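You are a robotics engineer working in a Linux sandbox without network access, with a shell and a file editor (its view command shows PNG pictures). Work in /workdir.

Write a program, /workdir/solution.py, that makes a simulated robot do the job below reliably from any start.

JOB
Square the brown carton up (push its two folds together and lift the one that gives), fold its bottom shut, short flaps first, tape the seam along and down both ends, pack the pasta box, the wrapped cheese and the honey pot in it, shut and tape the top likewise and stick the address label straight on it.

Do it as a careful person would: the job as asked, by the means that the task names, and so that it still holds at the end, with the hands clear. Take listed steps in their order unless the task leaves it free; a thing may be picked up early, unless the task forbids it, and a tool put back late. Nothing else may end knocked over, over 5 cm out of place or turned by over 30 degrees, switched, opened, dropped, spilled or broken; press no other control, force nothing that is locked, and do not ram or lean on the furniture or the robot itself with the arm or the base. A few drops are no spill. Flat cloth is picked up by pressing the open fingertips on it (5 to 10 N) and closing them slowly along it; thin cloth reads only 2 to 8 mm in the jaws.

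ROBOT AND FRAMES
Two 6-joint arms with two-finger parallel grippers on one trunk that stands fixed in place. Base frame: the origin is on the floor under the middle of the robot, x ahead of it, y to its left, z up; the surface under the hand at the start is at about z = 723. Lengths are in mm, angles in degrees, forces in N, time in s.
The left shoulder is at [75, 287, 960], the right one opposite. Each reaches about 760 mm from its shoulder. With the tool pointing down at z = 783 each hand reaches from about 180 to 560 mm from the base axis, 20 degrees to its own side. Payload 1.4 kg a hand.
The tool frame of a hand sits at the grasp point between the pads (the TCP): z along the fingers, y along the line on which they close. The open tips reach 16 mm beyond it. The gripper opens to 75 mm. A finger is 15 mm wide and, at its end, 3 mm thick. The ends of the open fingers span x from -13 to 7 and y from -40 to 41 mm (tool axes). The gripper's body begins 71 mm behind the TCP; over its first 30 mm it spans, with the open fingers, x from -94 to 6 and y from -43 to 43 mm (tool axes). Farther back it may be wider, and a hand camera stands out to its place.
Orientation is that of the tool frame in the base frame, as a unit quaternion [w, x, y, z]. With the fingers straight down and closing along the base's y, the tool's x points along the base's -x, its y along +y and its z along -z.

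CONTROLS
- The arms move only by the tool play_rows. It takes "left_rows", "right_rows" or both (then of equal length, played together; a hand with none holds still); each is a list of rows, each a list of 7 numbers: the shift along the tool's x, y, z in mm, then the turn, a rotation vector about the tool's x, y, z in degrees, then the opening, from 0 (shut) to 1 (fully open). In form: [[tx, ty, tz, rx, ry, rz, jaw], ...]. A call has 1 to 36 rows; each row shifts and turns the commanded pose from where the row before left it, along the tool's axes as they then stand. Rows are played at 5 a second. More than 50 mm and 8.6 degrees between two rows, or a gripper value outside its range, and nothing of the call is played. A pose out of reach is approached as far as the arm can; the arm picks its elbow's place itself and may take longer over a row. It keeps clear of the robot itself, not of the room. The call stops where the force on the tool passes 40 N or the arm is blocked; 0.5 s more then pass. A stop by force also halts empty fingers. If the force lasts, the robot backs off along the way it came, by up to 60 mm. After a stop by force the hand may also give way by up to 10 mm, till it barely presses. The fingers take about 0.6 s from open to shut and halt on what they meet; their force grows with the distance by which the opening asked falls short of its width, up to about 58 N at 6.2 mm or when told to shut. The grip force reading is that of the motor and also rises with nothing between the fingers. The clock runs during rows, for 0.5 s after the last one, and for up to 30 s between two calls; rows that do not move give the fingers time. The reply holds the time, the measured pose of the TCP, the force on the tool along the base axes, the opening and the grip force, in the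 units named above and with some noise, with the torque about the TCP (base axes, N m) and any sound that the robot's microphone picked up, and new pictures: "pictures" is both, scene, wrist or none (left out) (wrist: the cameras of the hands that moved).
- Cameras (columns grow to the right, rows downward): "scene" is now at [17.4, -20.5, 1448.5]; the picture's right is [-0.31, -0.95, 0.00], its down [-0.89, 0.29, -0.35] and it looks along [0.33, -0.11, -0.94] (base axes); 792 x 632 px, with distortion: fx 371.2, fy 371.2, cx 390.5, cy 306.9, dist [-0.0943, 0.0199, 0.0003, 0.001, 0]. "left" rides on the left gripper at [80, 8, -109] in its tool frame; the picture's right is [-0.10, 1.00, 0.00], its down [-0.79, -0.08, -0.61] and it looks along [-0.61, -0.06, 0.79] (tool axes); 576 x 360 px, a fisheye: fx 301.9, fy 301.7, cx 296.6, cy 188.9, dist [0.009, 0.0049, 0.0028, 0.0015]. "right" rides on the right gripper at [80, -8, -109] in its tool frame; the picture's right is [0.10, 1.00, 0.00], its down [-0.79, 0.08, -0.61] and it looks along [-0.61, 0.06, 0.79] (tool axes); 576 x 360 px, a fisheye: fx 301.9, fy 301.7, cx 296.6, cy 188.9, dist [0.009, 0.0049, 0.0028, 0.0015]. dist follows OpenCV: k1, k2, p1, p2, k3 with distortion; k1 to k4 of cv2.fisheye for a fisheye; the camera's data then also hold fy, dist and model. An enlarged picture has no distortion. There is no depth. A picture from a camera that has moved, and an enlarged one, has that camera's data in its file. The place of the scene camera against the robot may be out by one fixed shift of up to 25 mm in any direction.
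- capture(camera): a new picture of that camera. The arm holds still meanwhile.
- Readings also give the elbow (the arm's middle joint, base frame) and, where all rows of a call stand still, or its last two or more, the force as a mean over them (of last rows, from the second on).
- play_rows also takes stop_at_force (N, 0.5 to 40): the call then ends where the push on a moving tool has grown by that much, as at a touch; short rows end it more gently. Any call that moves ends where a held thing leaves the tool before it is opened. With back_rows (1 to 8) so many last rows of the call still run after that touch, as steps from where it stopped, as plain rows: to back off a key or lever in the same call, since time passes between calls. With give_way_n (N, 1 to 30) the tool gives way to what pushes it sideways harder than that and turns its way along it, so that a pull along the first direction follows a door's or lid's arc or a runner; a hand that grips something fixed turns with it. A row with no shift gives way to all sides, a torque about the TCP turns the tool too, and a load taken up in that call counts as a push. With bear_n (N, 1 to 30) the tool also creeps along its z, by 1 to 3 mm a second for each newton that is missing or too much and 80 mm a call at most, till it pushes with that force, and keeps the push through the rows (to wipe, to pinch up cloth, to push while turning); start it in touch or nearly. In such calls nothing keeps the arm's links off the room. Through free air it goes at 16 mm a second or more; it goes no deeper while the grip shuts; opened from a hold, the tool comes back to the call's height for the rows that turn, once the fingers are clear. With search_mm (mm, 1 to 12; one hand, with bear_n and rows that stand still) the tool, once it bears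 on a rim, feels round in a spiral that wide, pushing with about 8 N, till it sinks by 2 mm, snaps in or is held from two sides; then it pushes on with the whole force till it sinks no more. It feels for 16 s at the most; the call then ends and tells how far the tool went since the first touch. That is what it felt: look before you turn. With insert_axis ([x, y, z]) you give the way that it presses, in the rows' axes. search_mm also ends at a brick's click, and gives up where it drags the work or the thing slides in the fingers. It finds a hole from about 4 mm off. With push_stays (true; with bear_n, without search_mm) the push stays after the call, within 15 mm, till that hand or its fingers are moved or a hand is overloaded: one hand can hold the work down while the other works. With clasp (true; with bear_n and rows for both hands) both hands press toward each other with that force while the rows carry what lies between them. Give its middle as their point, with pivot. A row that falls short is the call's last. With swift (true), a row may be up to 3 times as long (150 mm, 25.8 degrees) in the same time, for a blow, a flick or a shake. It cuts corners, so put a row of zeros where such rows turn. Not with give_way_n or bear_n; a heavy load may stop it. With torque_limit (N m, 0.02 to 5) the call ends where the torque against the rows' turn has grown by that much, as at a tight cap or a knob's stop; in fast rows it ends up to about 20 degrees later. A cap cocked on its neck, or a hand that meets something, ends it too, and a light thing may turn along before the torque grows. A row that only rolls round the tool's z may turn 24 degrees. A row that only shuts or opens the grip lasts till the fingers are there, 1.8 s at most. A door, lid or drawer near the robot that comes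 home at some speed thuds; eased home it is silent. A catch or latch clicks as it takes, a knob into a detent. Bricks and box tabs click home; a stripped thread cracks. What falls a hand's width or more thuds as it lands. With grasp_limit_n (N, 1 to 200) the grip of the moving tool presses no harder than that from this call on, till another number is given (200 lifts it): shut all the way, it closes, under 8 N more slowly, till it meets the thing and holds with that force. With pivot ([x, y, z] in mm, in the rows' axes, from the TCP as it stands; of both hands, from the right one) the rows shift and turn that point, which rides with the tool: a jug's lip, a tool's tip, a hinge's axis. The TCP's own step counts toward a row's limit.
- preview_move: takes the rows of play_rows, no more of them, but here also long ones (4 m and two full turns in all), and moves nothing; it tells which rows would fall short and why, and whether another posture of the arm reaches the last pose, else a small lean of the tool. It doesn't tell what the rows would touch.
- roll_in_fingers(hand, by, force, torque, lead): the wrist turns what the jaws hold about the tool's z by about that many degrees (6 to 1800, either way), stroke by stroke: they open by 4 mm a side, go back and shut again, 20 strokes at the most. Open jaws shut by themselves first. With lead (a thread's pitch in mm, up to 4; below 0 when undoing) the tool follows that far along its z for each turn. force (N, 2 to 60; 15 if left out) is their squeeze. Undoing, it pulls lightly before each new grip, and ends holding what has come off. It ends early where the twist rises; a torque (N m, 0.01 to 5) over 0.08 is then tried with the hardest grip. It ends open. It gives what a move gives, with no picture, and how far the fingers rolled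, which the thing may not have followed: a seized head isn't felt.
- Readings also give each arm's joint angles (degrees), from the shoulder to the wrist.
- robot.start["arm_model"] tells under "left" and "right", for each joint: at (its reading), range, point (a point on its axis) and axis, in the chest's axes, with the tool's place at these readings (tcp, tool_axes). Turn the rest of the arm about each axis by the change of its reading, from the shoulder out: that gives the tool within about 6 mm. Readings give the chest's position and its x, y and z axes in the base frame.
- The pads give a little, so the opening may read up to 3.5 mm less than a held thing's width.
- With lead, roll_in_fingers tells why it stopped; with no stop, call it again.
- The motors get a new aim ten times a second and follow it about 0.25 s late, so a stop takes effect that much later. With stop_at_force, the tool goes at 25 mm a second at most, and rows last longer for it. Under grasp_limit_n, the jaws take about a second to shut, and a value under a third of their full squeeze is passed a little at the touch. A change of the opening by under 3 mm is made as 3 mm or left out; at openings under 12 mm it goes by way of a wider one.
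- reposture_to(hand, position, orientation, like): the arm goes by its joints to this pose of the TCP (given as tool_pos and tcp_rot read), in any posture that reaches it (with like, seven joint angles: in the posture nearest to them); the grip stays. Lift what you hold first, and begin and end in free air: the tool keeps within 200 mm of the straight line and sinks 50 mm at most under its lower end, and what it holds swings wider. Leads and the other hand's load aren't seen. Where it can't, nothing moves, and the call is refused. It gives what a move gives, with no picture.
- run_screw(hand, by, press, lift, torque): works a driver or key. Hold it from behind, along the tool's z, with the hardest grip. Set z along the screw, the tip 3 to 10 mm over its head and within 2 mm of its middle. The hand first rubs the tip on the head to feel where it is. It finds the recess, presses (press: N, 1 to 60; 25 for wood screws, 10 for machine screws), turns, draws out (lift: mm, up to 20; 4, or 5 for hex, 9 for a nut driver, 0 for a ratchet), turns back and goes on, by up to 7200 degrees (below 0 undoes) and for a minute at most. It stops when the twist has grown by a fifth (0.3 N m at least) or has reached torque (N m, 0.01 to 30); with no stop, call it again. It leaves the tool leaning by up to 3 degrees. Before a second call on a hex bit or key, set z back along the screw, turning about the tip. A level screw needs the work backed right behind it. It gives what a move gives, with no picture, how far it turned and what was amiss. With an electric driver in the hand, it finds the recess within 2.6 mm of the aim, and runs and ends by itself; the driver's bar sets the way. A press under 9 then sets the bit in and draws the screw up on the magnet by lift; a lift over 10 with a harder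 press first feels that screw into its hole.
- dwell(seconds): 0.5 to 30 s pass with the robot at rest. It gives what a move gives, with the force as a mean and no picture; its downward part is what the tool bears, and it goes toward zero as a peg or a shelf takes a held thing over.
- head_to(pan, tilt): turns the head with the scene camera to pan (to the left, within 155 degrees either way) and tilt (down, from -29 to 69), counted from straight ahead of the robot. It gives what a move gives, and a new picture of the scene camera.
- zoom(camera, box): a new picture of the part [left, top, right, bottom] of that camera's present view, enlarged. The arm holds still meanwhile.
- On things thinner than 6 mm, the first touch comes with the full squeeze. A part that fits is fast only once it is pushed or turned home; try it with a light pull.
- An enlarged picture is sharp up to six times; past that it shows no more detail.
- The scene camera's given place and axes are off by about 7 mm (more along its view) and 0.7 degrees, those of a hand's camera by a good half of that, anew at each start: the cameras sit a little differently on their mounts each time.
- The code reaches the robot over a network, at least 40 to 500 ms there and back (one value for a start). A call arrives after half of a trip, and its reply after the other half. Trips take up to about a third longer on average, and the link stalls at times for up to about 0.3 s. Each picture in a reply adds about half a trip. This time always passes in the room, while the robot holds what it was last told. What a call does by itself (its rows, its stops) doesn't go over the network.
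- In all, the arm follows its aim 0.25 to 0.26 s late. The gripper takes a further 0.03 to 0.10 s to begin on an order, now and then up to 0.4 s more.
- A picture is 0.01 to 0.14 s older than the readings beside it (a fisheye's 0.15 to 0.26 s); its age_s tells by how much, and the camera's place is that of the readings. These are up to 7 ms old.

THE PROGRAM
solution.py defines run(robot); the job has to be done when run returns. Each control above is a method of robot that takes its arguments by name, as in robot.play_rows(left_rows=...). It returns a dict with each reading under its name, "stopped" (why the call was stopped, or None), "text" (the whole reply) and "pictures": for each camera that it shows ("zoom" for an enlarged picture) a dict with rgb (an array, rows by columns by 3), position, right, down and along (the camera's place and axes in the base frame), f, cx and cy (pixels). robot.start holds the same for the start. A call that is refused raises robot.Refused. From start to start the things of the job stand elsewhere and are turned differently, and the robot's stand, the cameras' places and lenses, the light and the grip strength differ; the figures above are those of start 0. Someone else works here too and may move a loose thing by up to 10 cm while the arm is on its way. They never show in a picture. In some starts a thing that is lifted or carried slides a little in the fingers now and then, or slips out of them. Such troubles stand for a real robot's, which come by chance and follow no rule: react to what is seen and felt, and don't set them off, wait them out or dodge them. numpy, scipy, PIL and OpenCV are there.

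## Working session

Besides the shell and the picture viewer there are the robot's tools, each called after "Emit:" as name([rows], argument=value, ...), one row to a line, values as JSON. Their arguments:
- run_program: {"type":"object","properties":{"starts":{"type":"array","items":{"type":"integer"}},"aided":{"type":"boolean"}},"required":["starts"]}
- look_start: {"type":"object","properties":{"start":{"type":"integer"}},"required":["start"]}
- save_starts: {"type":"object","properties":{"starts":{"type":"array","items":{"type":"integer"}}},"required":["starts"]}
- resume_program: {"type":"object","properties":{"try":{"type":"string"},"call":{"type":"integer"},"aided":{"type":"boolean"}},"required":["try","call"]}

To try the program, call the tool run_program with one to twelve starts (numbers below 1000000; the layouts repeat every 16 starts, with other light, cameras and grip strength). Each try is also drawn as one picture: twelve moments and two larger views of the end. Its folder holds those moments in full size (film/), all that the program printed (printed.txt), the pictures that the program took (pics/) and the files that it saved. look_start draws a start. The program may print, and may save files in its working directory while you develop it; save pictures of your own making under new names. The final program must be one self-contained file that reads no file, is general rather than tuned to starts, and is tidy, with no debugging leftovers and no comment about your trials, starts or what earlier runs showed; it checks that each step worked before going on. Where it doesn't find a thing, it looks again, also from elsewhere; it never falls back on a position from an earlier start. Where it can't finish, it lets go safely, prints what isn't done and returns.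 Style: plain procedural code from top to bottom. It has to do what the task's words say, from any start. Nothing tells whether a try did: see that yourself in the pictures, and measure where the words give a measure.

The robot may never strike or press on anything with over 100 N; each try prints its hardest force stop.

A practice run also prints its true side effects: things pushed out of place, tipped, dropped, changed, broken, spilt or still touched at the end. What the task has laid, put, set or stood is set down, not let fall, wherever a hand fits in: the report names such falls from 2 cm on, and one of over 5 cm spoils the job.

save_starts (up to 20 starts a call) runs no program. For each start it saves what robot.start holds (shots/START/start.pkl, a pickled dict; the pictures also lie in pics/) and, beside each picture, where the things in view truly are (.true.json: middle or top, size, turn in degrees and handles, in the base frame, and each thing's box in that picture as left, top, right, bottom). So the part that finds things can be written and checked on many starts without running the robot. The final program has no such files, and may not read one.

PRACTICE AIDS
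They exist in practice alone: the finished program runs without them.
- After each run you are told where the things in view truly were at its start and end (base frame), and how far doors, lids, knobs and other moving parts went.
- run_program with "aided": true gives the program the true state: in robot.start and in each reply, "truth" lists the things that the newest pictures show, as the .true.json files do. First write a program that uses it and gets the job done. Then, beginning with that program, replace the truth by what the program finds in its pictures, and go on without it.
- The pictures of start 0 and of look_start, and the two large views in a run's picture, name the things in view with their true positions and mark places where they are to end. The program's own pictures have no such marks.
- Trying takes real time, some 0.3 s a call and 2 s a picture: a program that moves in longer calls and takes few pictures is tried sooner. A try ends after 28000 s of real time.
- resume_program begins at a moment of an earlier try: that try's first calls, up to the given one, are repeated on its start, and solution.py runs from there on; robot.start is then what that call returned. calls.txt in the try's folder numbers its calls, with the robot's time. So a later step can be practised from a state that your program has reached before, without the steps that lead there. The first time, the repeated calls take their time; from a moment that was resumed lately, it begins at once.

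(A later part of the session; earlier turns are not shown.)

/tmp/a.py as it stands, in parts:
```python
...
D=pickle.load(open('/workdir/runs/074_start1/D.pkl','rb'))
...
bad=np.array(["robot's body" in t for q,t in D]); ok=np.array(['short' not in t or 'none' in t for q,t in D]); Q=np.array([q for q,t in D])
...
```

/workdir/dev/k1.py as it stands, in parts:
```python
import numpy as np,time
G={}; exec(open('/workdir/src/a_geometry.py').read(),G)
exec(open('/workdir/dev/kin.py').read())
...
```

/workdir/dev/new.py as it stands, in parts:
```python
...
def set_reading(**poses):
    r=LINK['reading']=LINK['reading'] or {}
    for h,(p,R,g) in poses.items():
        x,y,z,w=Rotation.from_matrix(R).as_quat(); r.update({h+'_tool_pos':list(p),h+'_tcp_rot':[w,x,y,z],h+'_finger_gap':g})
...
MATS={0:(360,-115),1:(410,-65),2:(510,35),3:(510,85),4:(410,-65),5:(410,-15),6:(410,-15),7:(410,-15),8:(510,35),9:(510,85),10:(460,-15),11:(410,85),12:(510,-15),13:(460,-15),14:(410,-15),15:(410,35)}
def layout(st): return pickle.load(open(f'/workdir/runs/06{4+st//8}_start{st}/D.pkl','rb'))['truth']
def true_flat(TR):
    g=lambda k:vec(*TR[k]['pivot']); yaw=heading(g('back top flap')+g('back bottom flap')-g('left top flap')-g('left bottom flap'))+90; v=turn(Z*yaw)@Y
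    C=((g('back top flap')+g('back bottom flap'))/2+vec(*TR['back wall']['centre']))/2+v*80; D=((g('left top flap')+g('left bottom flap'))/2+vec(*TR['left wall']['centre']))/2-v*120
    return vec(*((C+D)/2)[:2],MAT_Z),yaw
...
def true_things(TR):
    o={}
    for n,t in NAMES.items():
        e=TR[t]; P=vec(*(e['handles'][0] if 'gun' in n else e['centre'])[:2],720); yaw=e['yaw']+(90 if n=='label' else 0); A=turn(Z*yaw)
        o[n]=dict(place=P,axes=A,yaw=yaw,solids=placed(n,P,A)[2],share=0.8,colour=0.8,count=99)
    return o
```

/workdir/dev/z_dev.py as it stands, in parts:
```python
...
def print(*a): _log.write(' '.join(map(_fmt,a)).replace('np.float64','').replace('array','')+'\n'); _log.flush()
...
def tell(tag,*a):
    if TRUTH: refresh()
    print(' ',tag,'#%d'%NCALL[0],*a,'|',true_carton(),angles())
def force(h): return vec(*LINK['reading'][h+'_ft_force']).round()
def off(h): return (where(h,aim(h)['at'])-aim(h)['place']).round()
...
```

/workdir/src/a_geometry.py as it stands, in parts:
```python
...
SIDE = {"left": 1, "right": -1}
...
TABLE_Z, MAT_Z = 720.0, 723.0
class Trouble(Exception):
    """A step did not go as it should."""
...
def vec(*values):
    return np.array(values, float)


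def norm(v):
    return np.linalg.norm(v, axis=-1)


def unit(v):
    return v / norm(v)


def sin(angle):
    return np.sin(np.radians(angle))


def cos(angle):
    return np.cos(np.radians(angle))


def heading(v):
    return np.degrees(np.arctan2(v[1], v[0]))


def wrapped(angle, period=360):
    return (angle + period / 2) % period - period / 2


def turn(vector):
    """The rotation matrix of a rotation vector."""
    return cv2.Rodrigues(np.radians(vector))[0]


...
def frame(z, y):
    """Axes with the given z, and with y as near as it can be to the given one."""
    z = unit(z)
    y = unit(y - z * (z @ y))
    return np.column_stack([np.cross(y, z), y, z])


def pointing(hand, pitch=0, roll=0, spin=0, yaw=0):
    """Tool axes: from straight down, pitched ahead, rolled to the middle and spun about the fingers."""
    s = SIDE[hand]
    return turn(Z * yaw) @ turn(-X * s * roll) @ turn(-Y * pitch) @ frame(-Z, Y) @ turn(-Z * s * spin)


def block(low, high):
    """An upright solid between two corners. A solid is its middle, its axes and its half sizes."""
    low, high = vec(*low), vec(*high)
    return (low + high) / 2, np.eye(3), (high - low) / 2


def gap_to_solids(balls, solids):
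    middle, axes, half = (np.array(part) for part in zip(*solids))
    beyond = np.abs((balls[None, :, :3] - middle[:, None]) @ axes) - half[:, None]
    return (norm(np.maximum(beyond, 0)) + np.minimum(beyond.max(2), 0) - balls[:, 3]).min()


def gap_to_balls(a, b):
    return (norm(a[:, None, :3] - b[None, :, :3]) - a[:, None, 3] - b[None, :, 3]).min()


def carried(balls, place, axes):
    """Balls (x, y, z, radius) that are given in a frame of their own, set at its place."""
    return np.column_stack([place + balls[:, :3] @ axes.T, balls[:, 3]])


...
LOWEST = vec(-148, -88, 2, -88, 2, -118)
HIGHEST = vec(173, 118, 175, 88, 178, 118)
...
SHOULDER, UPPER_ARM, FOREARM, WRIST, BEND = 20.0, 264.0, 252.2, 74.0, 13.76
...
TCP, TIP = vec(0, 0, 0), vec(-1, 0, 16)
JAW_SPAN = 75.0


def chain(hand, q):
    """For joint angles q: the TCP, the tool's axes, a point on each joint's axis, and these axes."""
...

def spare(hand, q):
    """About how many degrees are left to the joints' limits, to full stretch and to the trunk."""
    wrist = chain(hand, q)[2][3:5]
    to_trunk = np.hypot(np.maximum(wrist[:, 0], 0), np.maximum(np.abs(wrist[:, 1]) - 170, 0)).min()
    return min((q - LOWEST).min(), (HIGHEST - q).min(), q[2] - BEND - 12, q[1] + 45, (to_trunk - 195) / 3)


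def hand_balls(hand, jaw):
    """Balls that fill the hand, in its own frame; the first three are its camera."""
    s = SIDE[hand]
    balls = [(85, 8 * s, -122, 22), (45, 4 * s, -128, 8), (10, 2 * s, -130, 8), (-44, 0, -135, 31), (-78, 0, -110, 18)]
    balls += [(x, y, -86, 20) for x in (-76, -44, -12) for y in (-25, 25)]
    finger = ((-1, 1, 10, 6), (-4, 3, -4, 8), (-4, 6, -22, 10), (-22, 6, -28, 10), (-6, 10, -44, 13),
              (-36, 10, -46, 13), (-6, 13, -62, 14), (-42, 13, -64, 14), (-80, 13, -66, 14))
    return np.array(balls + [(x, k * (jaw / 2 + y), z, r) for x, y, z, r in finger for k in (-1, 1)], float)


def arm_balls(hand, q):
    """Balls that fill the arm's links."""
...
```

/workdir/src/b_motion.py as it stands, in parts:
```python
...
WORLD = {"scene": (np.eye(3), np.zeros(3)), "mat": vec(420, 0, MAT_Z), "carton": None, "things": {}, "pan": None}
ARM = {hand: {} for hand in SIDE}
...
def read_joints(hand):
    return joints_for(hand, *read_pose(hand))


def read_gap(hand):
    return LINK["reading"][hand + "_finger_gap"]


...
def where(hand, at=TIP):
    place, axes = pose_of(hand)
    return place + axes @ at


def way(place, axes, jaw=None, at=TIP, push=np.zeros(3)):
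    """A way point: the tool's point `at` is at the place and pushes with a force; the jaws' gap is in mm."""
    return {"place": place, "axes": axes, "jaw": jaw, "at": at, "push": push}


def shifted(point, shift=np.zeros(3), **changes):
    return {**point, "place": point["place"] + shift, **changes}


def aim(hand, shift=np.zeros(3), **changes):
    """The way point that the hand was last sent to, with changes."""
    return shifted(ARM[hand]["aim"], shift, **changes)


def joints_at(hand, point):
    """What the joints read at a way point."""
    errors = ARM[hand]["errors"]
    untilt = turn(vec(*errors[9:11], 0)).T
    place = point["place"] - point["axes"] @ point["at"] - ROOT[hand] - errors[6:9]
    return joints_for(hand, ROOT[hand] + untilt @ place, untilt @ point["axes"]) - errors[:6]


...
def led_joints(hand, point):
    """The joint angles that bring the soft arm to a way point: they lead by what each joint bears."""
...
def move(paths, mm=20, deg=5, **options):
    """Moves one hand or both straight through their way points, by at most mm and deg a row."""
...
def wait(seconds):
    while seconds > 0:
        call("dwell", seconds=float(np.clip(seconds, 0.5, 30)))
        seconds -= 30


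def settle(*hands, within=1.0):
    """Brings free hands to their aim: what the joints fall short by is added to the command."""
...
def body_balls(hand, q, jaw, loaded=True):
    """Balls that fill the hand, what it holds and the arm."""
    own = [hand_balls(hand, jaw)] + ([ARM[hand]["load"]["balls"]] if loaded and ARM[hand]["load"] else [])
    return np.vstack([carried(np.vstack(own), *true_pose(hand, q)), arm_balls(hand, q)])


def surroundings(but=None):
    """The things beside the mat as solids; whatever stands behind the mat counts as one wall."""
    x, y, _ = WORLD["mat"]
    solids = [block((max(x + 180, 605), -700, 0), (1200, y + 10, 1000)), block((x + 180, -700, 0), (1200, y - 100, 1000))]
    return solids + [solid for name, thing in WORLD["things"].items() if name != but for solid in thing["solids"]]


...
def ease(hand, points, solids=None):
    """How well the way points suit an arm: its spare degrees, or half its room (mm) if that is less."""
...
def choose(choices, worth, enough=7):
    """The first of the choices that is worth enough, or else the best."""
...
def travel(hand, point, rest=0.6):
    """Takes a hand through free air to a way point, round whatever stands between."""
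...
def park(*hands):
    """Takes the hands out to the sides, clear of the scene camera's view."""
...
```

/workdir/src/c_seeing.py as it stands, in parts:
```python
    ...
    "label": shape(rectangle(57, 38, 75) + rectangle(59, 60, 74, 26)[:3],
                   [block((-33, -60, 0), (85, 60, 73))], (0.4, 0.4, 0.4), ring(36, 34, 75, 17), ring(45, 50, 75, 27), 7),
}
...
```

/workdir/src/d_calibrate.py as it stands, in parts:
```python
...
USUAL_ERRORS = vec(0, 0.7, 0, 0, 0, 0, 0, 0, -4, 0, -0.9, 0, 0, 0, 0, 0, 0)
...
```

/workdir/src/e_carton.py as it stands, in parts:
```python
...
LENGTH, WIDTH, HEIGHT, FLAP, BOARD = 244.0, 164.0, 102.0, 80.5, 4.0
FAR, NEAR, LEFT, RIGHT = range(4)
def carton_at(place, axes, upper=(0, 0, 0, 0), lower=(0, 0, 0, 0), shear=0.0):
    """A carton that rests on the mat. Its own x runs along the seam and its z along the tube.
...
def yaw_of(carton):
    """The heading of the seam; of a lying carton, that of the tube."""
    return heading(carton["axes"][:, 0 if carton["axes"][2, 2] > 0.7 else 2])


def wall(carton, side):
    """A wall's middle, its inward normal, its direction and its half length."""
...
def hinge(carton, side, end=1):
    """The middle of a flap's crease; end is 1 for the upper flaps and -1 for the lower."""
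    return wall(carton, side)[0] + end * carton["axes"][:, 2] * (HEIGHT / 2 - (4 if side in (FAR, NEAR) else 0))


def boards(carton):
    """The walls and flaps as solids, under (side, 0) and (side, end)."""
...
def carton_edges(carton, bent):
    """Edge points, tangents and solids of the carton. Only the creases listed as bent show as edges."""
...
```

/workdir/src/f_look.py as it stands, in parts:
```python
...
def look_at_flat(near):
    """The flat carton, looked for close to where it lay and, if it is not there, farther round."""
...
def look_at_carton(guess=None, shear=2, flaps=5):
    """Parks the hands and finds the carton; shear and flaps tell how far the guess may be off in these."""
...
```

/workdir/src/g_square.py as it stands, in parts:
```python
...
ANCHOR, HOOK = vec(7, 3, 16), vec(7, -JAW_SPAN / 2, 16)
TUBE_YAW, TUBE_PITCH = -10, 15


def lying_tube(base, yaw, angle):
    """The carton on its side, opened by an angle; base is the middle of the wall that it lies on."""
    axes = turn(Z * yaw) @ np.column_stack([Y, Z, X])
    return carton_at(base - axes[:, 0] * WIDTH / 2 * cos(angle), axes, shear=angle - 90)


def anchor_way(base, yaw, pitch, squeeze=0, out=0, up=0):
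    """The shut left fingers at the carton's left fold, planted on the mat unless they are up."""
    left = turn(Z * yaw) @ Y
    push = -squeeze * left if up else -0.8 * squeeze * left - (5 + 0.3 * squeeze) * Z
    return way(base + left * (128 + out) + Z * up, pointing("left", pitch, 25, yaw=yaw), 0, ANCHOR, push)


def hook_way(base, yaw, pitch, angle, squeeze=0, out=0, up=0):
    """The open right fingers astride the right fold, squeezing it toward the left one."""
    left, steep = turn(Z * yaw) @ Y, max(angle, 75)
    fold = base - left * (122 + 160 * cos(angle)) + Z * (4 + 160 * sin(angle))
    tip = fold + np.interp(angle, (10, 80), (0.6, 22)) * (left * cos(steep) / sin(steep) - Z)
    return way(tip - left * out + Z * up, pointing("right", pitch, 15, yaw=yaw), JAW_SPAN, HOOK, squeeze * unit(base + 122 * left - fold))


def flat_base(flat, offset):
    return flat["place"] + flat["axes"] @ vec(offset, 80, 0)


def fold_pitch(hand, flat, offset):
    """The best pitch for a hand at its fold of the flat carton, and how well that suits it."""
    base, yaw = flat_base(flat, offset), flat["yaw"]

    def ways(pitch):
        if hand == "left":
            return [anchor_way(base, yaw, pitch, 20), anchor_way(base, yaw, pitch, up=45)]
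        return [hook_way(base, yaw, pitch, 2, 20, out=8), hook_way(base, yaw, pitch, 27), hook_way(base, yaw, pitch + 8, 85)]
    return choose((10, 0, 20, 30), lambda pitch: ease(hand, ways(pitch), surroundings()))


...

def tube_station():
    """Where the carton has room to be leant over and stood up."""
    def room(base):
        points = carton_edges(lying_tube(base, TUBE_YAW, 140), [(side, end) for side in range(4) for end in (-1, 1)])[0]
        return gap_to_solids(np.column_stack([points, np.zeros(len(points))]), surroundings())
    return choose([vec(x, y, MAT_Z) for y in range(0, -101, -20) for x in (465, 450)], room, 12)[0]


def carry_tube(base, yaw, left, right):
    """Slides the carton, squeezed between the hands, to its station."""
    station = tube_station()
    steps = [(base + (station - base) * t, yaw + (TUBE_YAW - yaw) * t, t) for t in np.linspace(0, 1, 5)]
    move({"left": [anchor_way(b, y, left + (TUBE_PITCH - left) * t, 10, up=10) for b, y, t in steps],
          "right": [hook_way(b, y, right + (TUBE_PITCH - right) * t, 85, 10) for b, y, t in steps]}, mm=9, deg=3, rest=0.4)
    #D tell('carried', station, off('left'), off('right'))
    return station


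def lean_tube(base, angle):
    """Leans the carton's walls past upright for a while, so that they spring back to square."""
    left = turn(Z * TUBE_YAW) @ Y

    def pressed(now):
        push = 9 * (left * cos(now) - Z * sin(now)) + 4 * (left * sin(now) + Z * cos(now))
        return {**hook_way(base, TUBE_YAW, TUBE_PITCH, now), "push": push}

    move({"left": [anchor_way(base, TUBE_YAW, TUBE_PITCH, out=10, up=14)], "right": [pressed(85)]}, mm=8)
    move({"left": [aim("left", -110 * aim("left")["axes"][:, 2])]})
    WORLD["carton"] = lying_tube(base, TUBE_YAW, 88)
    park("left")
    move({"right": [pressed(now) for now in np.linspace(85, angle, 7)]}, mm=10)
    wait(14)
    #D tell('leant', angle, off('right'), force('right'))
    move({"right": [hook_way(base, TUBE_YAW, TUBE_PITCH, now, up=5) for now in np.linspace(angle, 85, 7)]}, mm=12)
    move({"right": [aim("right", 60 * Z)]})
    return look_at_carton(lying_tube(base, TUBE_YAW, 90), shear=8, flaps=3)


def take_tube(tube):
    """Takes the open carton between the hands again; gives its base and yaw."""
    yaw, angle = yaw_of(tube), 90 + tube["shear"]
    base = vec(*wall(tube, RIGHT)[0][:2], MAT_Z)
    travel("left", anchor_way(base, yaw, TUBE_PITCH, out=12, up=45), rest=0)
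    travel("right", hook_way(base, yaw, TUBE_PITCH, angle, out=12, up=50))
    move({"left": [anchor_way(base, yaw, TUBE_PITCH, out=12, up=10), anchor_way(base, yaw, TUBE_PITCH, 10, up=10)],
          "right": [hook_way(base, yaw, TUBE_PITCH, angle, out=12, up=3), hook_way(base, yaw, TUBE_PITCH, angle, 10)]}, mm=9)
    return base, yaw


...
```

View /workdir/pics/m.png

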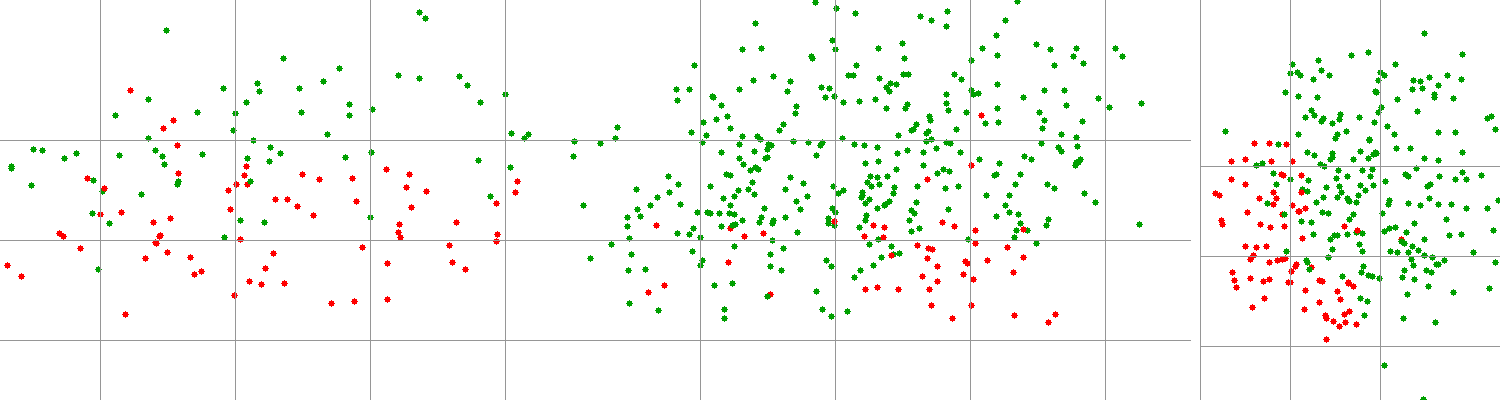

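```bash
cd /workdir; head -7 dev/n7.py | sed '$d' > /tmp/a.py; cat >> /tmp/a.py <<'E'
from scipy.optimize import differential_evolution as de
B=np.array([np.vstack([carried(hand_balls('left',0),*chain('left',q)[:2]),arm_balls('left',q)[-4:]]) for q in Q])
def gaps(v):
    x0,z0,y0,r,z1,x2,y2,z2=v; p=B[...,:3]
    a=np.stack([p[...,0]-x0,np.abs(p[...,1])-y0,p[...,2]-z0],-1); a=norm(np.maximum(a,0))+np.minimum(a.max(-1),0)
    b=np.stack([np.hypot(p[...,0]-60,p[...,1]-300)-r,p[...,2]-z1],-1); b=norm(np.maximum(b,0))+np.minimum(b.max(-1),0)
    c=np.stack([p[...,0]-x2,np.abs(p[...,1])-y2,p[...,2]-z2],-1); c=norm(np.maximum(c,0))+np.minimum(c.max(-1),0)
    return np.array([(k-B[...,3]).min(1) for k in (a,b,c)])
def cost(v): g=gaps(v).min(0); return np.log1p(np.exp(np.clip(np.where(bad,g,-g)/3,-30,6))).sum()
r=de(cost,[(100,220),(700,900),(200,600),(10,90),(900,1200),(-50,120),(10,350),(850,1500)],seed=0,maxiter=60,popsize=10); g=gaps(r.x); print(r.x,r.fun)
for i in np.flatnonzero((g.min(0)>0)==bad): 
    p,R,pts,_=chain('left',Q[i]); print(bad[i],g[:,i].round(),Q[i].round(),'tcp',p.round(),'cam',B[i,0,:3].round(),re.findall(r'short by ([\d.]+)',D[i][1]))
E
python3 /tmp/a.py | tail -n +3 | head -30
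```

```text
[ 158.3  859.3  442.3   47.4 1010.    -7.6  155.5  887.2] 40.90759077853958
True [ 16.  22. 224.] [-67. -26. 150.  66.  52. -70.] tcp [160. 354. 887.] cam [ 25. 395. 935.] ['133.0']
False [  4.  -7. 141.] [ 52. -34. 172.   7. 116. -11.] tcp [230. 211. 835.] cam [122. 300. 885.] []
False [ -2.  76. 267.] [ -42.    4.  145.   57.   41. -115.] tcp [229. 319. 844.] cam [173. 457. 847.] []
True [ 57.   2. 105.] [ 20. -65. 151.  62. 105.  49.] tcp [180. 267. 924.] cam [ 50. 221. 979.] ['8.0']
False [ -4.  96. 144.] [ 18.  22. 142.  30.  98.  56.] tcp [206. 238. 755.] cam [158. 167. 877.] []
True [  1.  39. 132.] [ 15.  -4. 146.  51.  92.  42.] tcp [167. 248. 839.] cam [112. 205. 971.] ['7.0']
False [ 52.  -2. 108.] [ 52. -77. 161.  53.  96.  99.] tcp [144. 150. 926.] cam [  24.  146. 1013.] []
False [ -5. 167.  57.] [ 76.   9. 135.   2. 126.  62.] tcp [213. -39. 855.] cam [ 71.  -1. 876.] []
False [ -1. 226. 102.] [ 67.  30. 109.  33. 116.  48.] tcp [242. -16. 805.] cam [116.  10. 880.] []
False [ -2.  93. 164.] [ 53.  10. 146.  -0.  72. -15.] tcp [196.  56. 788.] cam [178. 188. 853.] []
True [ 2. 34. 73.] [ 46. -30. 155.  33.  90.  40.] tcp [164. 153. 860.] cam [ 53. 197. 948.] ['4.0']
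True [  4. 270.  57.] [ 77.  26. 101.  37. 108.  54.] tcp [168. -97. 859.] cam [ 55. -39. 936.] ['3.0']
True [ 68.   9. 222.] [-36. -32. 149.  41.  52. -23.] tcp [251. 330. 913.] cam [110. 360. 950.] ['31.0']
True [ 65.  28. 225.] [-80. -15. 138.  82.  45. -72.] tcp [161. 365. 937.] cam [ 17. 387. 970.] ['142.0']
```

```bash
cd /workdir; python3 - <<'E'
def sub(p,a,b,n=1):
    s=open(p).read(); assert s.count(a)>=1,(p,a[:50]); open(p,'w').write(s.replace(a,b))
def between(p,a,b,new):
    s=open(p).read(); i=s.index(a); j=s.index(b,i) if b else len(s); open(p,'w').write(s[:i]+new+s[j:])
A='/workdir/src/a_geometry.py'
between(A,'def spare(','def hand_balls','''def spare(hand, q):
    """About how many degrees are left to the joints' limits, to full stretch and to the robot's own body."""
    place, axes, points, _ = chain(hand, q)
    balls = np.vstack([carried(hand_balls(hand, 40), place, axes), np.column_stack([points[3:5], (45, 36)])])
    return min((q - LOWEST).min(), (HIGHEST - q).min(), q[2] - BEND - 12, q[1] + 45, gap_to_solids(balls, OWN_BODY) / 2 - 2)


''')
sub(A,'JAW_SPAN = 75.0\n','JAW_SPAN = 75.0\nOWN_BODY = [block((-200, -445, 0), (160, 445, 862))] + [block((0, y - 62, 0), (122, y + 62, 1010)) for y in (-300, 300)]\n')
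sub(A,'''    balls += [(x, y, -86, 20) for x in (-76, -44, -12) for y in (-25, 25)]
''','''    balls += [(x, y, -86, 20) for x in (-76, -44, -12) for y in (-25, 25)]
    balls += [(x, y, -77, 8) for x in (-88, -58, -28, 0) for y in (-37, 37)]
''')
sub('/workdir/src/c_seeing.py','[block((-33, -60, 0), (85, 60, 73))]','[block((-33, -60, 0), (85, 60, 73)), block((-57, -38, 72), (-30, 38, 74))]')
G='/workdir/src/g_square.py'
between(G,'def anchor_way','def hook_way','''def anchor_way(base, yaw, stance, squeeze=0, out=0, up=0):
    """The shut left fingers at the carton's left fold, planted on the mat unless they are up."""
    left = turn(Z * yaw) @ Y
    push = -squeeze * left if up else -0.8 * squeeze * left - (5 + 0.3 * squeeze) * Z
    return way(base + left * (126 + out) + Z * up, pointing("left", *stance, yaw), 0, ANCHOR, push)


''')
sub(G,'def hook_way(base, yaw, pitch,','def hook_way(base, yaw, stance,')
sub(G,'pointing("right", pitch, 15, yaw=yaw), JAW_SPAN, HOOK, squeeze * unit(base + 122 * left - fold))','pointing("right", *stance, yaw), JAW_SPAN, HOOK, squeeze * unit(base + 122 * left - fold))')
sub(G,'TUBE_YAW, TUBE_PITCH = -10, 15\n','''# A stance is a hand's pitch, roll and spin.
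STANCES = {"left": [vec(pitch, roll, spin) for spin in (0, -25, 25) for roll in (25, 15) for pitch in (10, 0, 20, 30, -10)],
           "right": [vec(pitch, 15, 0) for pitch in (10, 0, 20, 30)]}
TUBE_YAW, LEFT_STANCE, RIGHT_STANCE = -10, vec(15, 20, 0), vec(15, 15, 0)
''')
between(G,'def fold_pitch','def tube_station','''def fold_stance(hand, flat, offset):
    """The best stance for a hand at its fold of the flat carton, and how well that suits it."""
    base, yaw = flat_base(flat, offset), flat["yaw"]

    def ways(stance):
        if hand == "left":
            return [anchor_way(base, yaw, stance, 20, out=4), anchor_way(base, yaw, stance, up=45)]
        return [hook_way(base, yaw, stance, 2, 20, out=8, up=-4), hook_way(base, yaw, stance, 27), hook_way(base, yaw, stance + 8 * X, 85)]
    return choose(STANCES[hand], lambda stance: ease(hand, ways(stance), surroundings()))


def shove_flat(flat, hand):
    """Pushes the flat carton by a flap's edge, away from what stands too close on a hand's side."""
    offset, _ = choose((-70, 70, -90, 90, -115, 115), lambda offset: fold_stance(hand, flat, offset)[1])
    stance, _ = fold_stance(hand, flat, offset)
    base, yaw = flat_base(flat, offset), flat["yaw"]
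    start = anchor_way(base, yaw, stance, out=3, up=3) if hand == "left" else hook_way(base, yaw, stance, 2, out=5, up=-5)
    inward = -SIDE[hand] * Y
    travel(hand, shifted(start, 60 * Z))
    move({hand: [shifted(start, 8 * Z)]}, mm=12)
    settle(hand)
    move({hand: [start, shifted(start, 50 * inward), shifted(start, 44 * inward + 10 * Z), shifted(start, 44 * inward + 90 * Z)]}, mm=9)
    park(hand)


def reach_folds():
    """Brings the fingers over the two folds; gives the base, the yaw and the hands' stances."""
    for _ in range(6):
        flat = WORLD["flat"] = look_at_flat(WORLD["flat"])
        offset, _ = choose((-10, -25, 10, -40, 25, 40), lambda offset: min(fold_stance(hand, flat, offset)[1] for hand in SIDE), 6)
        plans = {hand: fold_stance(hand, flat, offset) for hand in SIDE}
        tight = min(SIDE, key=lambda hand: plans[hand][1])
        #D print('  folds', offset, {h: (p[0], round(p[1])) for h, p in plans.items()})
        if plans[tight][1] < 3:
            park()
            shove_flat(flat, tight)
            continue
        base, yaw, left, right = flat_base(flat, offset), flat["yaw"], plans["left"][0], plans["right"][0]
        travel("left", anchor_way(base, yaw, left, out=3, up=45), rest=0)
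        travel("right", hook_way(base, yaw, right, 2, out=8, up=40))
        if norm(look_at_flat(flat)["place"] - flat["place"]) < 5:
            return base, yaw, left, right
    raise Trouble("the fingers find no room at the carton's folds")


def crack_open(base, yaw, left, right, heights):
    """Pushes the folds together and lifts the right one; tells whether the carton opens.

    It opens best when pushed at its upper layer, so the right finger starts high and goes lower while it slips over.
    """
    def squeeze(angle, newtons, mm=8):
        move({"left": [anchor_way(base, yaw, left, newtons)], "right": [hook_way(base, yaw, right, angle, newtons, up=up)]}, mm=mm, rest=0.4)
        #D tell('sq', up, angle, newtons, off('left'), off('right'), norm(where("left", ANCHOR) - where("right", HOOK)), force('right'))
        return norm(where("left", ANCHOR) - where("right", HOOK))

    move({"left": [anchor_way(base, yaw, left, out=3, up=7)]}, mm=10, rest=0.6)
    settle("left")
    for up in heights:
        try:
            move({"left": [anchor_way(base, yaw, left, out=2)] * 2,
                  "right": [hook_way(base, yaw, right, 2, out=8, up=up + rise) for rise in (10, 0)]}, mm=12, rest=0.6)
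            settle("right", within=0.8)
            span = squeeze(2, 7, 5)
            if span > 389 and span - squeeze(2, 29) < 22:
                squeeze(10, 29, 5)
                if 7 < span - squeeze(27, 12) < 28:
                    return True
                squeeze(8, 5)
        except Trouble:
            break
    move({"left": [anchor_way(base, yaw, left, out=3, up=rise) for rise in (3, 45)],
          "right": [hook_way(base, yaw, right, 2, out=8, up=rise) for rise in (15, 50)]}, mm=12)
    return False


''')
between(G,'def carry_tube',None,'''def carry_tube(base, yaw, left, right):
    """Slides the carton, squeezed between the hands, to its station."""
    station = tube_station()
    steps = [(base + (station - base) * t, yaw + (TUBE_YAW - yaw) * t, t) for t in np.linspace(0, 1, 5)]
    move({"left": [anchor_way(b, y, left + (LEFT_STANCE - left) * t, 10, up=10) for b, y, t in steps],
          "right": [hook_way(b, y, right + (RIGHT_STANCE - right) * t, 85, 10) for b, y, t in steps]}, mm=9, deg=3, rest=0.4)
    #D tell('carried', station, off('left'), off('right'))
    return station


def lean_tube(base, angle):
    """Leans the carton's walls past upright for a while, so that they spring back to square."""
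    left = turn(Z * TUBE_YAW) @ Y

    def pressed(now):
        push = 9 * (left * cos(now) - Z * sin(now)) + 4 * (left * sin(now) + Z * cos(now))
        return {**hook_way(base, TUBE_YAW, RIGHT_STANCE, now), "push": push}

    move({"left": [anchor_way(base, TUBE_YAW, LEFT_STANCE, out=10, up=14)], "right": [pressed(85)]}, mm=8)
    move({"left": [aim("left", -110 * aim("left")["axes"][:, 2])]})
    WORLD["carton"] = lying_tube(base, TUBE_YAW, 88)
    park("left")
    move({"right": [pressed(now) for now in np.linspace(85, angle, 7)]}, mm=10)
    wait(14)
    #D tell('leant', angle, off('right'), force('right'))
    move({"right": [hook_way(base, TUBE_YAW, RIGHT_STANCE, now, up=5) for now in np.linspace(angle, 85, 7)]}, mm=12)
    move({"right": [aim("right", 60 * Z)]})
    return look_at_carton(lying_tube(base, TUBE_YAW, 90), shear=8, flaps=3)


def take_tube(tube):
    """Takes the open carton between the hands again; gives what carry_tube takes."""
    yaw, angle = yaw_of(tube), 90 + tube["shear"]
    base = vec(*wall(tube, RIGHT)[0][:2], MAT_Z)
    travel("left", anchor_way(base, yaw, LEFT_STANCE, out=14, up=45), rest=0)
    travel("right", hook_way(base, yaw, RIGHT_STANCE, angle, out=12, up=50))
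    move({"left": [anchor_way(base, yaw, LEFT_STANCE, out=14, up=10), anchor_way(base, yaw, LEFT_STANCE, 10, up=10)],
          "right": [hook_way(base, yaw, RIGHT_STANCE, angle, out=12, up=3), hook_way(base, yaw, RIGHT_STANCE, angle, 10)]}, mm=9)
    return base, yaw, LEFT_STANCE, RIGHT_STANCE


def square_up():
    for highest in (0, -0.8, 3):
        base, yaw, left, right = reach_folds()
        if crack_open(base, yaw, left, right, highest - 1.5 * np.arange(6)):
            break
    else:
        raise Trouble("the carton does not open")
    steps = [(angle, np.interp(angle, (27, 85), (12, 8))) for angle in range(35, 86, 10)]
    move({"left": [anchor_way(base, yaw, left, newtons) for _, newtons in steps],
          "right": [hook_way(base, yaw, right + X * angle / 11, angle, newtons) for angle, newtons in steps]}, mm=10, rest=0.4)
    #D tell('open', off('left'), off('right'))
    angle = 132
    tube = lean_tube(carry_tube(base, yaw, left, right + 8 * X), angle)
    for _ in range(3):
        if tube["shear"] > -4:
            return
        angle = min(angle - 1.2 * tube["shear"], 152)
        tube = lean_tube(carry_tube(*take_tube(tube)), angle)
    if tube["shear"] < -8:
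        raise Trouble("the carton does not stay square")
''')
E
cat > dev/ed.py <<'E'
def sub(p,a,b):
    p='/workdir/src/'+p if not p.startswith('/') else p; s=open(p).read(); assert s.count(a)>=1,(p,a[:60]); open(p,'w').write(s.replace(a,b))
def between(p,a,b,new):
    p='/workdir/src/'+p if not p.startswith('/') else p; s=open(p).read(); i=s.index(a); j=s.index(b,i) if b else len(s); open(p,'w').write(s[:i]+new+s[j:])
E
cat > dev/n8.py <<'E'
exec(open('/workdir/dev/new.py').read())
for h in SIDE: ARM[h]['errors']=USUAL_ERRORS
for st in range(16):
    TR=layout(st); C,yaw=true_flat(TR); WORLD.update(mat=vec(*MATS[st],723),things=true_things(TR)); flat=dict(place=C,yaw=yaw,axes=turn(Z*yaw)); t=time.time()
    offset,_=choose((-10,-25,10,-40,25,40),lambda o:min(fold_stance(h,flat,o)[1] for h in SIDE),6); b=tube_station()
    print(st,offset,[(p[0],round(p[1])) for p in (fold_stance(h,flat,offset) for h in SIDE)],b,round(ease('left',[anchor_way(b,-10,LEFT_STANCE,out=10,up=10)],surroundings())),'%.1f'%(time.time()-t))
E
python3 dev/n8.py | sed 's/array//g'
```

```text
0 -40 [(([10., 15.,  0.]), 9), (([10., 15.,  0.]), 7)] [450. -60. 723.] 3 0.1
1 40 [(([10., 25.,  0.]), 23), (([10., 15.,  0.]), 0)] [450. -80. 723.] 23 0.1
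2 -10 [(([20., 15.,  0.]), 10), (([10., 15.,  0.]), 30)] [465.   0. 723.] 42 0.0
3 -10 [(([10., 25.,  0.]), 11), (([10., 15.,  0.]), 16)] [465.   0. 723.] 62 0.0
4 -10 [(([10., 25.,  0.]), 18), (([10., 15.,  0.]), 11)] [465. -20. 723.] 18 0.0
5 10 [(([10., 25.,  0.]), 7), (([10., 15.,  0.]), 6)] [450.   0. 723.] 28 0.0
6 -25 [(([10., 25.,  0.]), 19), (([30., 15.,  0.]), 10)] [450.   0. 723.] 39 0.0
7 -10 [(([ 0., 15.,  0.]), 13), (([20., 15.,  0.]), 11)] [450.   0. 723.] 23 0.0
8 -10 [(([20., 25.,  0.]), 10), (([30., 15.,  0.]), 8)] [465.   0. 723.] 50 0.0
9 -10 [(([10., 25.,  0.]), 20), (([10., 15.,  0.]), 8)] [465.   0. 723.] 62 0.0
10 -10 [(([10., 25.,  0.]), 14), (([10., 15.,  0.]), 25)] [465.   0. 723.] 32 0.0
11 -10 [(([10., 25.,  0.]), 8), (([20., 15.,  0.]), 8)] [450.   0. 723.] 31 0.0
12 -10 [(([10., 25.,  0.]), 23), (([20., 15.,  0.]), 10)] [465.   0. 723.] 43 0.0
13 -10 [(([ 30.,  15., -25.]), 6), (([30., 15.,  0.]), 8)] [465.   0. 723.] 17 0.1
14 -10 [(([20., 25.,  0.]), 10), (([30., 15.,  0.]), 8)] [450.   0. 723.] 20 0.0
15 -10 [(([20., 15.,  0.]), 8), (([10., 15.,  0.]), 15)] [450.   0. 723.] 45 0.0
```

```bash
cd /workdir/src; cat > h_turn.py <<'E'
# ---------------------------------------------------------------- turning the carton

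PINCH = vec(3, 0, 16)
SHUT = (95, 95, 90, 90)


def flap_grip(hand, carton, flap, offset, slant):
    """A pinch on a flap, in the carton's own frame. The fingers come slanting from the hand's side."""
    middle, (out, along, _), half = boards(carton)[flap][0], boards(carton)[flap][1].T, boards(carton)[flap][2]
    inward = along * np.sign(-SIDE[hand] * along[1])
    axes = frame(inward * sin(slant) - out * cos(slant), np.cross(inward, out))
    place = middle + out * (half[0] - 28) + inward * offset
    return carton["axes"].T @ (place - carton["middle"]), carton["axes"].T @ axes


def gripping(carton, grip, up=0, jaw=0):
    return way(carton["middle"] + carton["axes"] @ grip[0] + Z * up, carton["axes"] @ grip[1], jaw, PINCH)


def moved(carton, place, axes):
    """The carton at another place, turned by the given axes."""
    return carton_at(place, axes @ carton["axes"], carton["upper"], carton["lower"], carton["shear"])


def drawn_back(point, distance, up=0, **changes):
    return shifted(point, Z * up - point["axes"][:, 2] * distance, **changes)


def camera_room(hand, carton, point):
    """How far the hand's camera stays from the carton."""
    camera = carried(hand_balls(hand, 0)[:3], point["place"] - point["axes"] @ point["at"], point["axes"])
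    return gap_to_solids(camera, boards(carton).values())


def tumble_ways(carton, flap, place, yaw, hand, offset, slant, dip):
    """Way points for standing a lying carton on its far end: to reach its flap, to pinch it, to carry it and to leave it."""
    grip, middle = flap_grip(hand, carton, flap, offset, slant), carton["middle"]
    old_yaw = heading(boards(carton)[flap][1][:, 0]) + 180
    ahead, across = turn(Z * old_yaw)[:, :2].T
    edge = vec(*middle[:2], MAT_Z) + ahead * max(ahead @ (m - middle) + np.abs(ahead @ a) @ half for m, a, half in boards(carton).values())

    def tilted(angle):
        return moved(carton, edge + turn(across * angle) @ (middle - edge), turn(across * angle))

    dipped = gripping(tilted(dip), grip)["axes"]
    pinch = [{**gripping(tilted(dip * part), grip, jaw=jaw), "axes": dipped} for part, jaw in ((0, 50), (0.5, 20), (0.7, 0))]
    poses = [moved(carton, tilted(dip)["middle"] + (place - tilted(dip)["middle"]) * min(1, 1.3 * t),
                   turn(Z * wrapped(yaw - old_yaw) * t) @ turn(across * (dip + (90 - dip) * t))) for t in np.linspace(0, 1, 6)]
    carry, end = [gripping(pose, grip, 30) for pose in poses], gripping(poses[-1], grip)
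    leave = [{**end, "jaw": 30}, drawn_back(end, 25, 40, jaw=30), drawn_back(end, 60, 45, jaw=30)]
    return [drawn_back(pinch[0], 75), pinch[0]], pinch[1:], carry + [end], leave


def tumble(carton, flap, place, yaw):
    """Takes a lying carton by the flap at its upper near edge and stands it on its far end; tells whether it held."""
    def worth(choice):
        reach, pinch, carry, leave = tumble_ways(carton, flap, place, yaw, *choice)
        return min(ease(choice[0], reach + pinch + carry + leave), 3 + camera_room(choice[0], carton, pinch[0]),
                   3 + camera_room(choice[0], carton, {**pinch[0], "axes": gripping(carton, flap_grip(choice[0], carton, flap, *choice[1:3]))["axes"]}))

    edge = boards(carton)[flap][2][1] - 117
    choice, value = choose([(hand, offset - edge, slant, dip) for dip in (15, 25, 35) for slant in (60, 70, 50)
                            for offset in (-10, -35, -60) for hand in SIDE], worth, 8)
    #D print('  tumble', choice, round(value))
    if value < 0:
        raise Trouble("the carton's flap is out of reach")
    hand = choice[0]
    reach, pinch, carry, leave = tumble_ways(carton, flap, place, yaw, *choice)
    travel(hand, reach[0])
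    if has_moved(carton):
        return False
    settle(hand, within=2)
    move({hand: reach[1:]}, mm=12)
    move({hand: pinch}, mm=6, deg=3, grasp_limit_n=30, rest=0.6)
    held = read_gap(hand) > 0.8
    #D tell('pinch', read_gap(hand), off(hand))
    if held:
        move({hand: carry[:-1]}, mm=15, deg=4, rest=0.6)
        settle(hand, within=3)
        #D tell('carried', read_gap(hand), off(hand))
        move({hand: carry[-1:]}, mm=5, rest=0.4)
        move({hand: leave[:1]}, rest=0.6)
        move({hand: leave[1:]}, mm=15)
    else:
        move({hand: reach[::-1]}, mm=12)
    return held


def stand_up():
    """Stands the carton up, bottom uppermost, with a short flap toward each hand."""
    place = vec(np.clip(WORLD["mat"][0] - 50, 420, 440), np.clip(0, WORLD["mat"][1] - 80, WORLD["mat"][1] + 80), 0)
    for _ in range(3):
        tube = WORLD["carton"]
        if tumble(tube, (LEFT, -1), place, 0):
            look_at_carton(carton_at(place, turn(Z * 90), shear=-tube["shear"]), shear=3)
            return
        tube = look_at_carton()
        if norm(tube["middle"][:2] - tube_station()[:2]) > 25:
            lean_tube(carry_tube(*take_tube(tube)), 100)
    raise Trouble("the carton's flap is not caught")


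def swing_round(place, yaw):
    """Lifts the standing carton by a long flap and sets it down at a place, with its seam at a heading."""
    carton = WORLD["carton"]
    poses = [moved(carton, carton["middle"] + (place - carton["middle"]) * t, turn(Z * (yaw - yaw_of(carton)) * t)) for t in np.linspace(0, 1, 6)]

    def ways(offset, slant):
        grip = flap_grip("right", carton, (RIGHT, 1), offset, slant)
        first, last = gripping(carton, grip, jaw=40), gripping(poses[-1], grip, jaw=30)
        return [drawn_back(first, 50, 35), first], [gripping(pose, grip, 20) for pose in poses], [last, drawn_back(last, 50, 45)]

    choice, value = choose([(offset, slant) for slant in (60, 50, 40) for offset in (-10, -35)], lambda c: ease("right", sum(ways(*c), [])))
    #D print('  swing', choice, round(value))
    reach, carry, leave = ways(*choice)
    travel("right", reach[0])
    if not has_moved(carton):
        settle("right", within=2)
        move({"right": reach[1:]}, mm=14)
        move({"right": [aim("right", jaw=0)]}, grasp_limit_n=30, rest=0.6)
        #D tell('pinch', read_gap('right'), off('right'))
        if read_gap("right") > 0.8:
            move({"right": carry}, mm=15, deg=4, rest=0.4)
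            move({"right": [{**leave[0], "jaw": 0}]}, mm=5, rest=0.4)
            WORLD["carton"] = poses[-1]
        move({"right": [aim("right", jaw=30)]}, rest=0.6)
        move({"right": [drawn_back(aim("right"), 50, 45)]}, mm=15)
    look_at_carton()
E
cat > i_flaps.py <<'E'
# ---------------------------------------------------------------- folding flaps

def flap_way(carton, side, angle, radius, axes, newtons=0, along=0):
    """The shut fingers on the outside of an upper flap that stands at an angle, at a radius from its crease."""
    _, inward, direction, _ = wall(carton, side)
    out, face = Z * cos(angle) + inward * sin(angle), inward * cos(angle) - Z * sin(angle)
    corner = TIP + vec(8, 3, 0) * np.tanh(4 * face @ axes)
    return way(hinge(carton, side) + direction * along + out * radius - face * BOARD / 2, axes, 0, corner, face * newtons)


def fold_pair(sides, finger, first, last, seconds):
    """Both hands fold a flap each and hold it till the crease has set. finger(hand, side, angle) gives the way points."""
    carton = WORLD["carton"]
    starts = {hand: finger(hand, side, min(first, carton["upper"][side] - 25)) for hand, side in sides.items()}
    for hand, start in starts.items():
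        travel(hand, shifted(start, 45 * Z + 20 * SIDE[hand] * Y), rest=0)
    if has_moved(carton):
        return
    move({hand: [start] for hand, start in starts.items()}, rest=0.6)
    settle(*sides, within=2.5)
    angles = np.arange(last, first, -8)[::-1]
    for part in np.array_split(angles, 3):
        move({hand: [finger(hand, side, angle) for angle in part] for hand, side in sides.items()}, mm=12)
        #D tell('fold', part[-1], off('left'), off('right'))
    wait(seconds)
    #D tell('held', off('left'), off('right'))
    back = {hand: [shifted(finger(hand, side, angle), push=0 * Z) for angle in np.linspace(last, 40, 7)] for hand, side in sides.items()}
    move({hand: points + [shifted(points[-1], 45 * Z + 25 * SIDE[hand] * Y)] for hand, points in back.items()}, mm=15)


def fold_short_flaps():
    """Folds the short flaps far in, so that they spring back no farther than level."""
    def finger(hand, side, angle):
        axes = pointing(hand, 12, np.interp(angle, (10, 80, 115, 155), (5, 30, 30, 15)), -90, yaw_of(WORLD["carton"]) - 90)
        radius = np.interp(angle, (-20, 25, 60, 120, 150), (62, 56, 60, 58, 54))
        return flap_way(WORLD["carton"], side, angle, radius, axes, np.interp(angle, (-10, 40), (0, 4)))

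    for _ in range(3):
        fold_pair({"left": FAR, "right": NEAR}, finger, -30, 160, 25)
        carton = look_at_carton({**WORLD["carton"], "upper": vec(90, 90, 0, 0)}, flaps=(35, 35, 5, 5))
        if carton["upper"][:2].min() > 82:
            return
    raise Trouble("the short flaps do not stay down")


def long_finger(hand, side, angle):
    axes = pointing(hand, 10, np.interp(angle, (10, 75), (35, 45)), -20, yaw_of(WORLD["carton"]))
    return flap_way(WORLD["carton"], side, angle, np.interp(angle, (-20, 60), (66, 62)), axes, np.interp(angle, (0, 60), (0, 4)))


def fold_long_flaps():
    for _ in range(3):
        fold_pair({"left": LEFT, "right": RIGHT}, long_finger, -30, 90, 20)
        carton = look_at_carton({**WORLD["carton"], "upper": vec(92, 92, 52, 52)}, flaps=(3, 3, 22, 22))
        if carton["upper"][2:].min() > 40:
            return
    raise Trouble("the long flaps do not fold")


def taping_place():
    """Where the carton's middle has to be when the taping begins."""
    x, y, _ = WORLD["mat"]
    return vec(np.clip(x - 80, 406, 430), np.clip(y + 30, -50, 30), 0)


def fold_bottom():
    fold_short_flaps()
    for _ in range(3):
        swing_round(taping_place(), TAPING_YAW)
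        if norm((WORLD["carton"]["middle"] - taping_place())[:2]) < 22 and abs(yaw_of(WORLD["carton"]) - TAPING_YAW) < 8:
            return fold_long_flaps()
    raise Trouble("the carton does not turn")
E
sed -i 's/^SHUT = .*/SHUT, TAPING_YAW = (92, 92, 90, 90), 20/' h_turn.py
cat > ../dev/mock.py <<'E'
"dry run: no physics; reports the least ease / room of each step"
exec(open('/workdir/dev/new.py').read())
WORST={}; STEP=['']
def ideal(h,w):
    set_reading(**{h:(*chain(h,joints_at(h,w))[:2],max(w['jaw'],3))})
def note(k,v,info):
    if v<WORST.get((STEP[0],k),(99,))[0]: WORST[STEP[0],k]=(v,info)
def play(paths,rest=0,**o):
    who=sys._getframe(2).f_code.co_name if sys._getframe(1).f_code.co_name=='move' else sys._getframe(1).f_code.co_name
    n=len(next(iter(paths.values())))
    for k in list(range(0,n,2))+[n-1]:
        for h,p in paths.items(): ideal(h,p[k]); ARM[h]['aim']=p[k]
        B={h:body_balls(h,read_joints(h),read_gap(h)) for h in SIDE}
        note('arms',gap_to_balls(*B.values()),who)
        for h,p in paths.items():
            note('spare',spare(h,led_joints(h,p[k])),who+h[0]); note('room',gap_to_solids(B[h],surroundings(but=WORLD.get('busy'))),who+h[0])
def call(name,**k): return {'text':'','stopped':None}
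def has_moved(c): return False
def look_at_carton(guess=None,**k):
    WORLD['carton']=dict(guess or WORLD['carton'],share=.6); park(); c=WORLD['carton']; P=carton_edges(c,[])[0]
    note('box',gap_to_solids(np.column_stack([P,0*P[:,0]]),surroundings()),''); return c
def find_thing(name): park(); return WORLD['things'][name]
def setup(st):
    TR=layout(st); C,yaw=true_flat(TR); WORLD.update(mat=vec(*MATS[st],723),things=true_things(TR),carton=None,flat=dict(place=C,yaw=yaw,axes=turn(Z*yaw))); WORLD.pop('busy',0)
    for h in SIDE:
        ARM[h].update(errors=USUAL_ERRORS,load=None,aim=way(vec(330,520*SIDE[h],1000),pointing(h,10,yaw=35*SIDE[h]),75)); ideal(h,ARM[h]['aim'])
def dry(st,prep,steps):
    setup(st); WORST.clear(); prep(); o=[]
    for s in steps:
        STEP[0]=s.__name__
        try: s()
        except Trouble as e: o.append('FAIL %s %s'%(s.__name__,e)); break
    lim={'spare':4,'room':8,'arms':12,'box':5}
    print(st,*o,*['%s:%s %.0f %s;'%(k[0][:9],k[1],v,i) for k,(v,i) in WORST.items() if v<lim[k[1]]])
E
cat > ../dev/n9.py <<'E'
exec(open('/workdir/dev/mock.py').read())
def prep(): WORLD['carton']=dict(lying_tube(tube_station(),-10,92),share=.6)
for st in (0,1,3,6,9,11,12): dry(st,prep,[stand_up,fold_bottom])
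E
cd ..; time python3 dev/n9.py
```

```text
0 fold_bott:spare -60 swing_roundr; fold_bott:room -0 swing_roundr;
1 fold_bott:spare -58 swing_roundr;
3 fold_bott:spare -60 swing_roundr;
6 fold_bott:spare -60 swing_roundr;
9 fold_bott:spare -60 swing_roundr;
11 fold_bott:spare -58 swing_roundr;
12 fold_bott:spare -62 swing_roundr;
real	0m12.316s
user	0m12.298s
sys	0m0.060s
```

```bash
cd /workdir; python3 - <<'E'
exec(open('dev/ed.py').read())
sub('h_turn.py','np.cross(inward, out))','np.cross(out, inward))')
sub('h_turn.py','''    middle, (out, along, _), half = boards(carton)[flap][0], boards(carton)[flap][1].T, boards(carton)[flap][2]
''','''    middle, own, half = boards(carton)[flap]
    out, along, _ = own.T
''')
sub('h_turn.py','''        return min(ease(choice[0], reach + pinch + carry + leave), 3 + camera_room(choice[0], carton, pinch[0]),
                   3 + camera_room(choice[0], carton, {**pinch[0], "axes": gripping(carton, flap_grip(choice[0], carton, flap, *choice[1:3]))["axes"]}))
''','''        held = gripping(carton, flap_grip(choice[0], carton, flap, *choice[1:3]))
        return min(ease(choice[0], reach + pinch + carry + leave, surroundings()), camera_room(choice[0], carton, held))
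''')
s=open('dev/mock.py').read().replace('''exec(open('/workdir/dev/new.py').read())
''','''exec(open('/workdir/dev/new.py').read())
if 'v' in sys.argv:
    _choose=choose
    def choose(c,w,enough=7):
        r=_choose(c,w,enough); print('    ',sys._getframe(1).f_code.co_name,str(r[0]).replace('np.float64',''),round(r[1])); return r
'''); open('dev/mock.py','w').write(s)
E
python3 dev/n9.py v | grep -v tube_station
```

```text
     tumble ('left', (-10.0), 70, 25) 10
     swing_round (-10, 60) 16
0 stand_up:spare 2 travell; fold_bott:spare -5 travelr;
     tumble ('left', (-10.0), 70, 25) 11
     swing_round (-10, 60) 23
1 fold_bott:spare -3 travelr;
     tumble ('left', (-10.0), 70, 25) 14
     swing_round (-10, 60) 16
3 stand_up:spare 2 travell; fold_bott:spare -11 travelr;
     tumble ('left', (-10.0), 70, 25) 11
     swing_round (-10, 60) 23
6 fold_bott:spare 1 travelr;
     tumble ('left', (-10.0), 70, 25) 14
     swing_round (-10, 60) 16
9 stand_up:spare 2 travell; fold_bott:spare -11 travelr;
     tumble ('left', (-10.0), 70, 25) 11
     swing_round (-10, 60) 24
11 fold_bott:spare 2 travelr;
     tumble ('left', (-10.0), 70, 25) 14
     swing_round (-10, 60) 16
12 stand_up:spare 2 travell; fold_bott:spare -10 travelr;
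```

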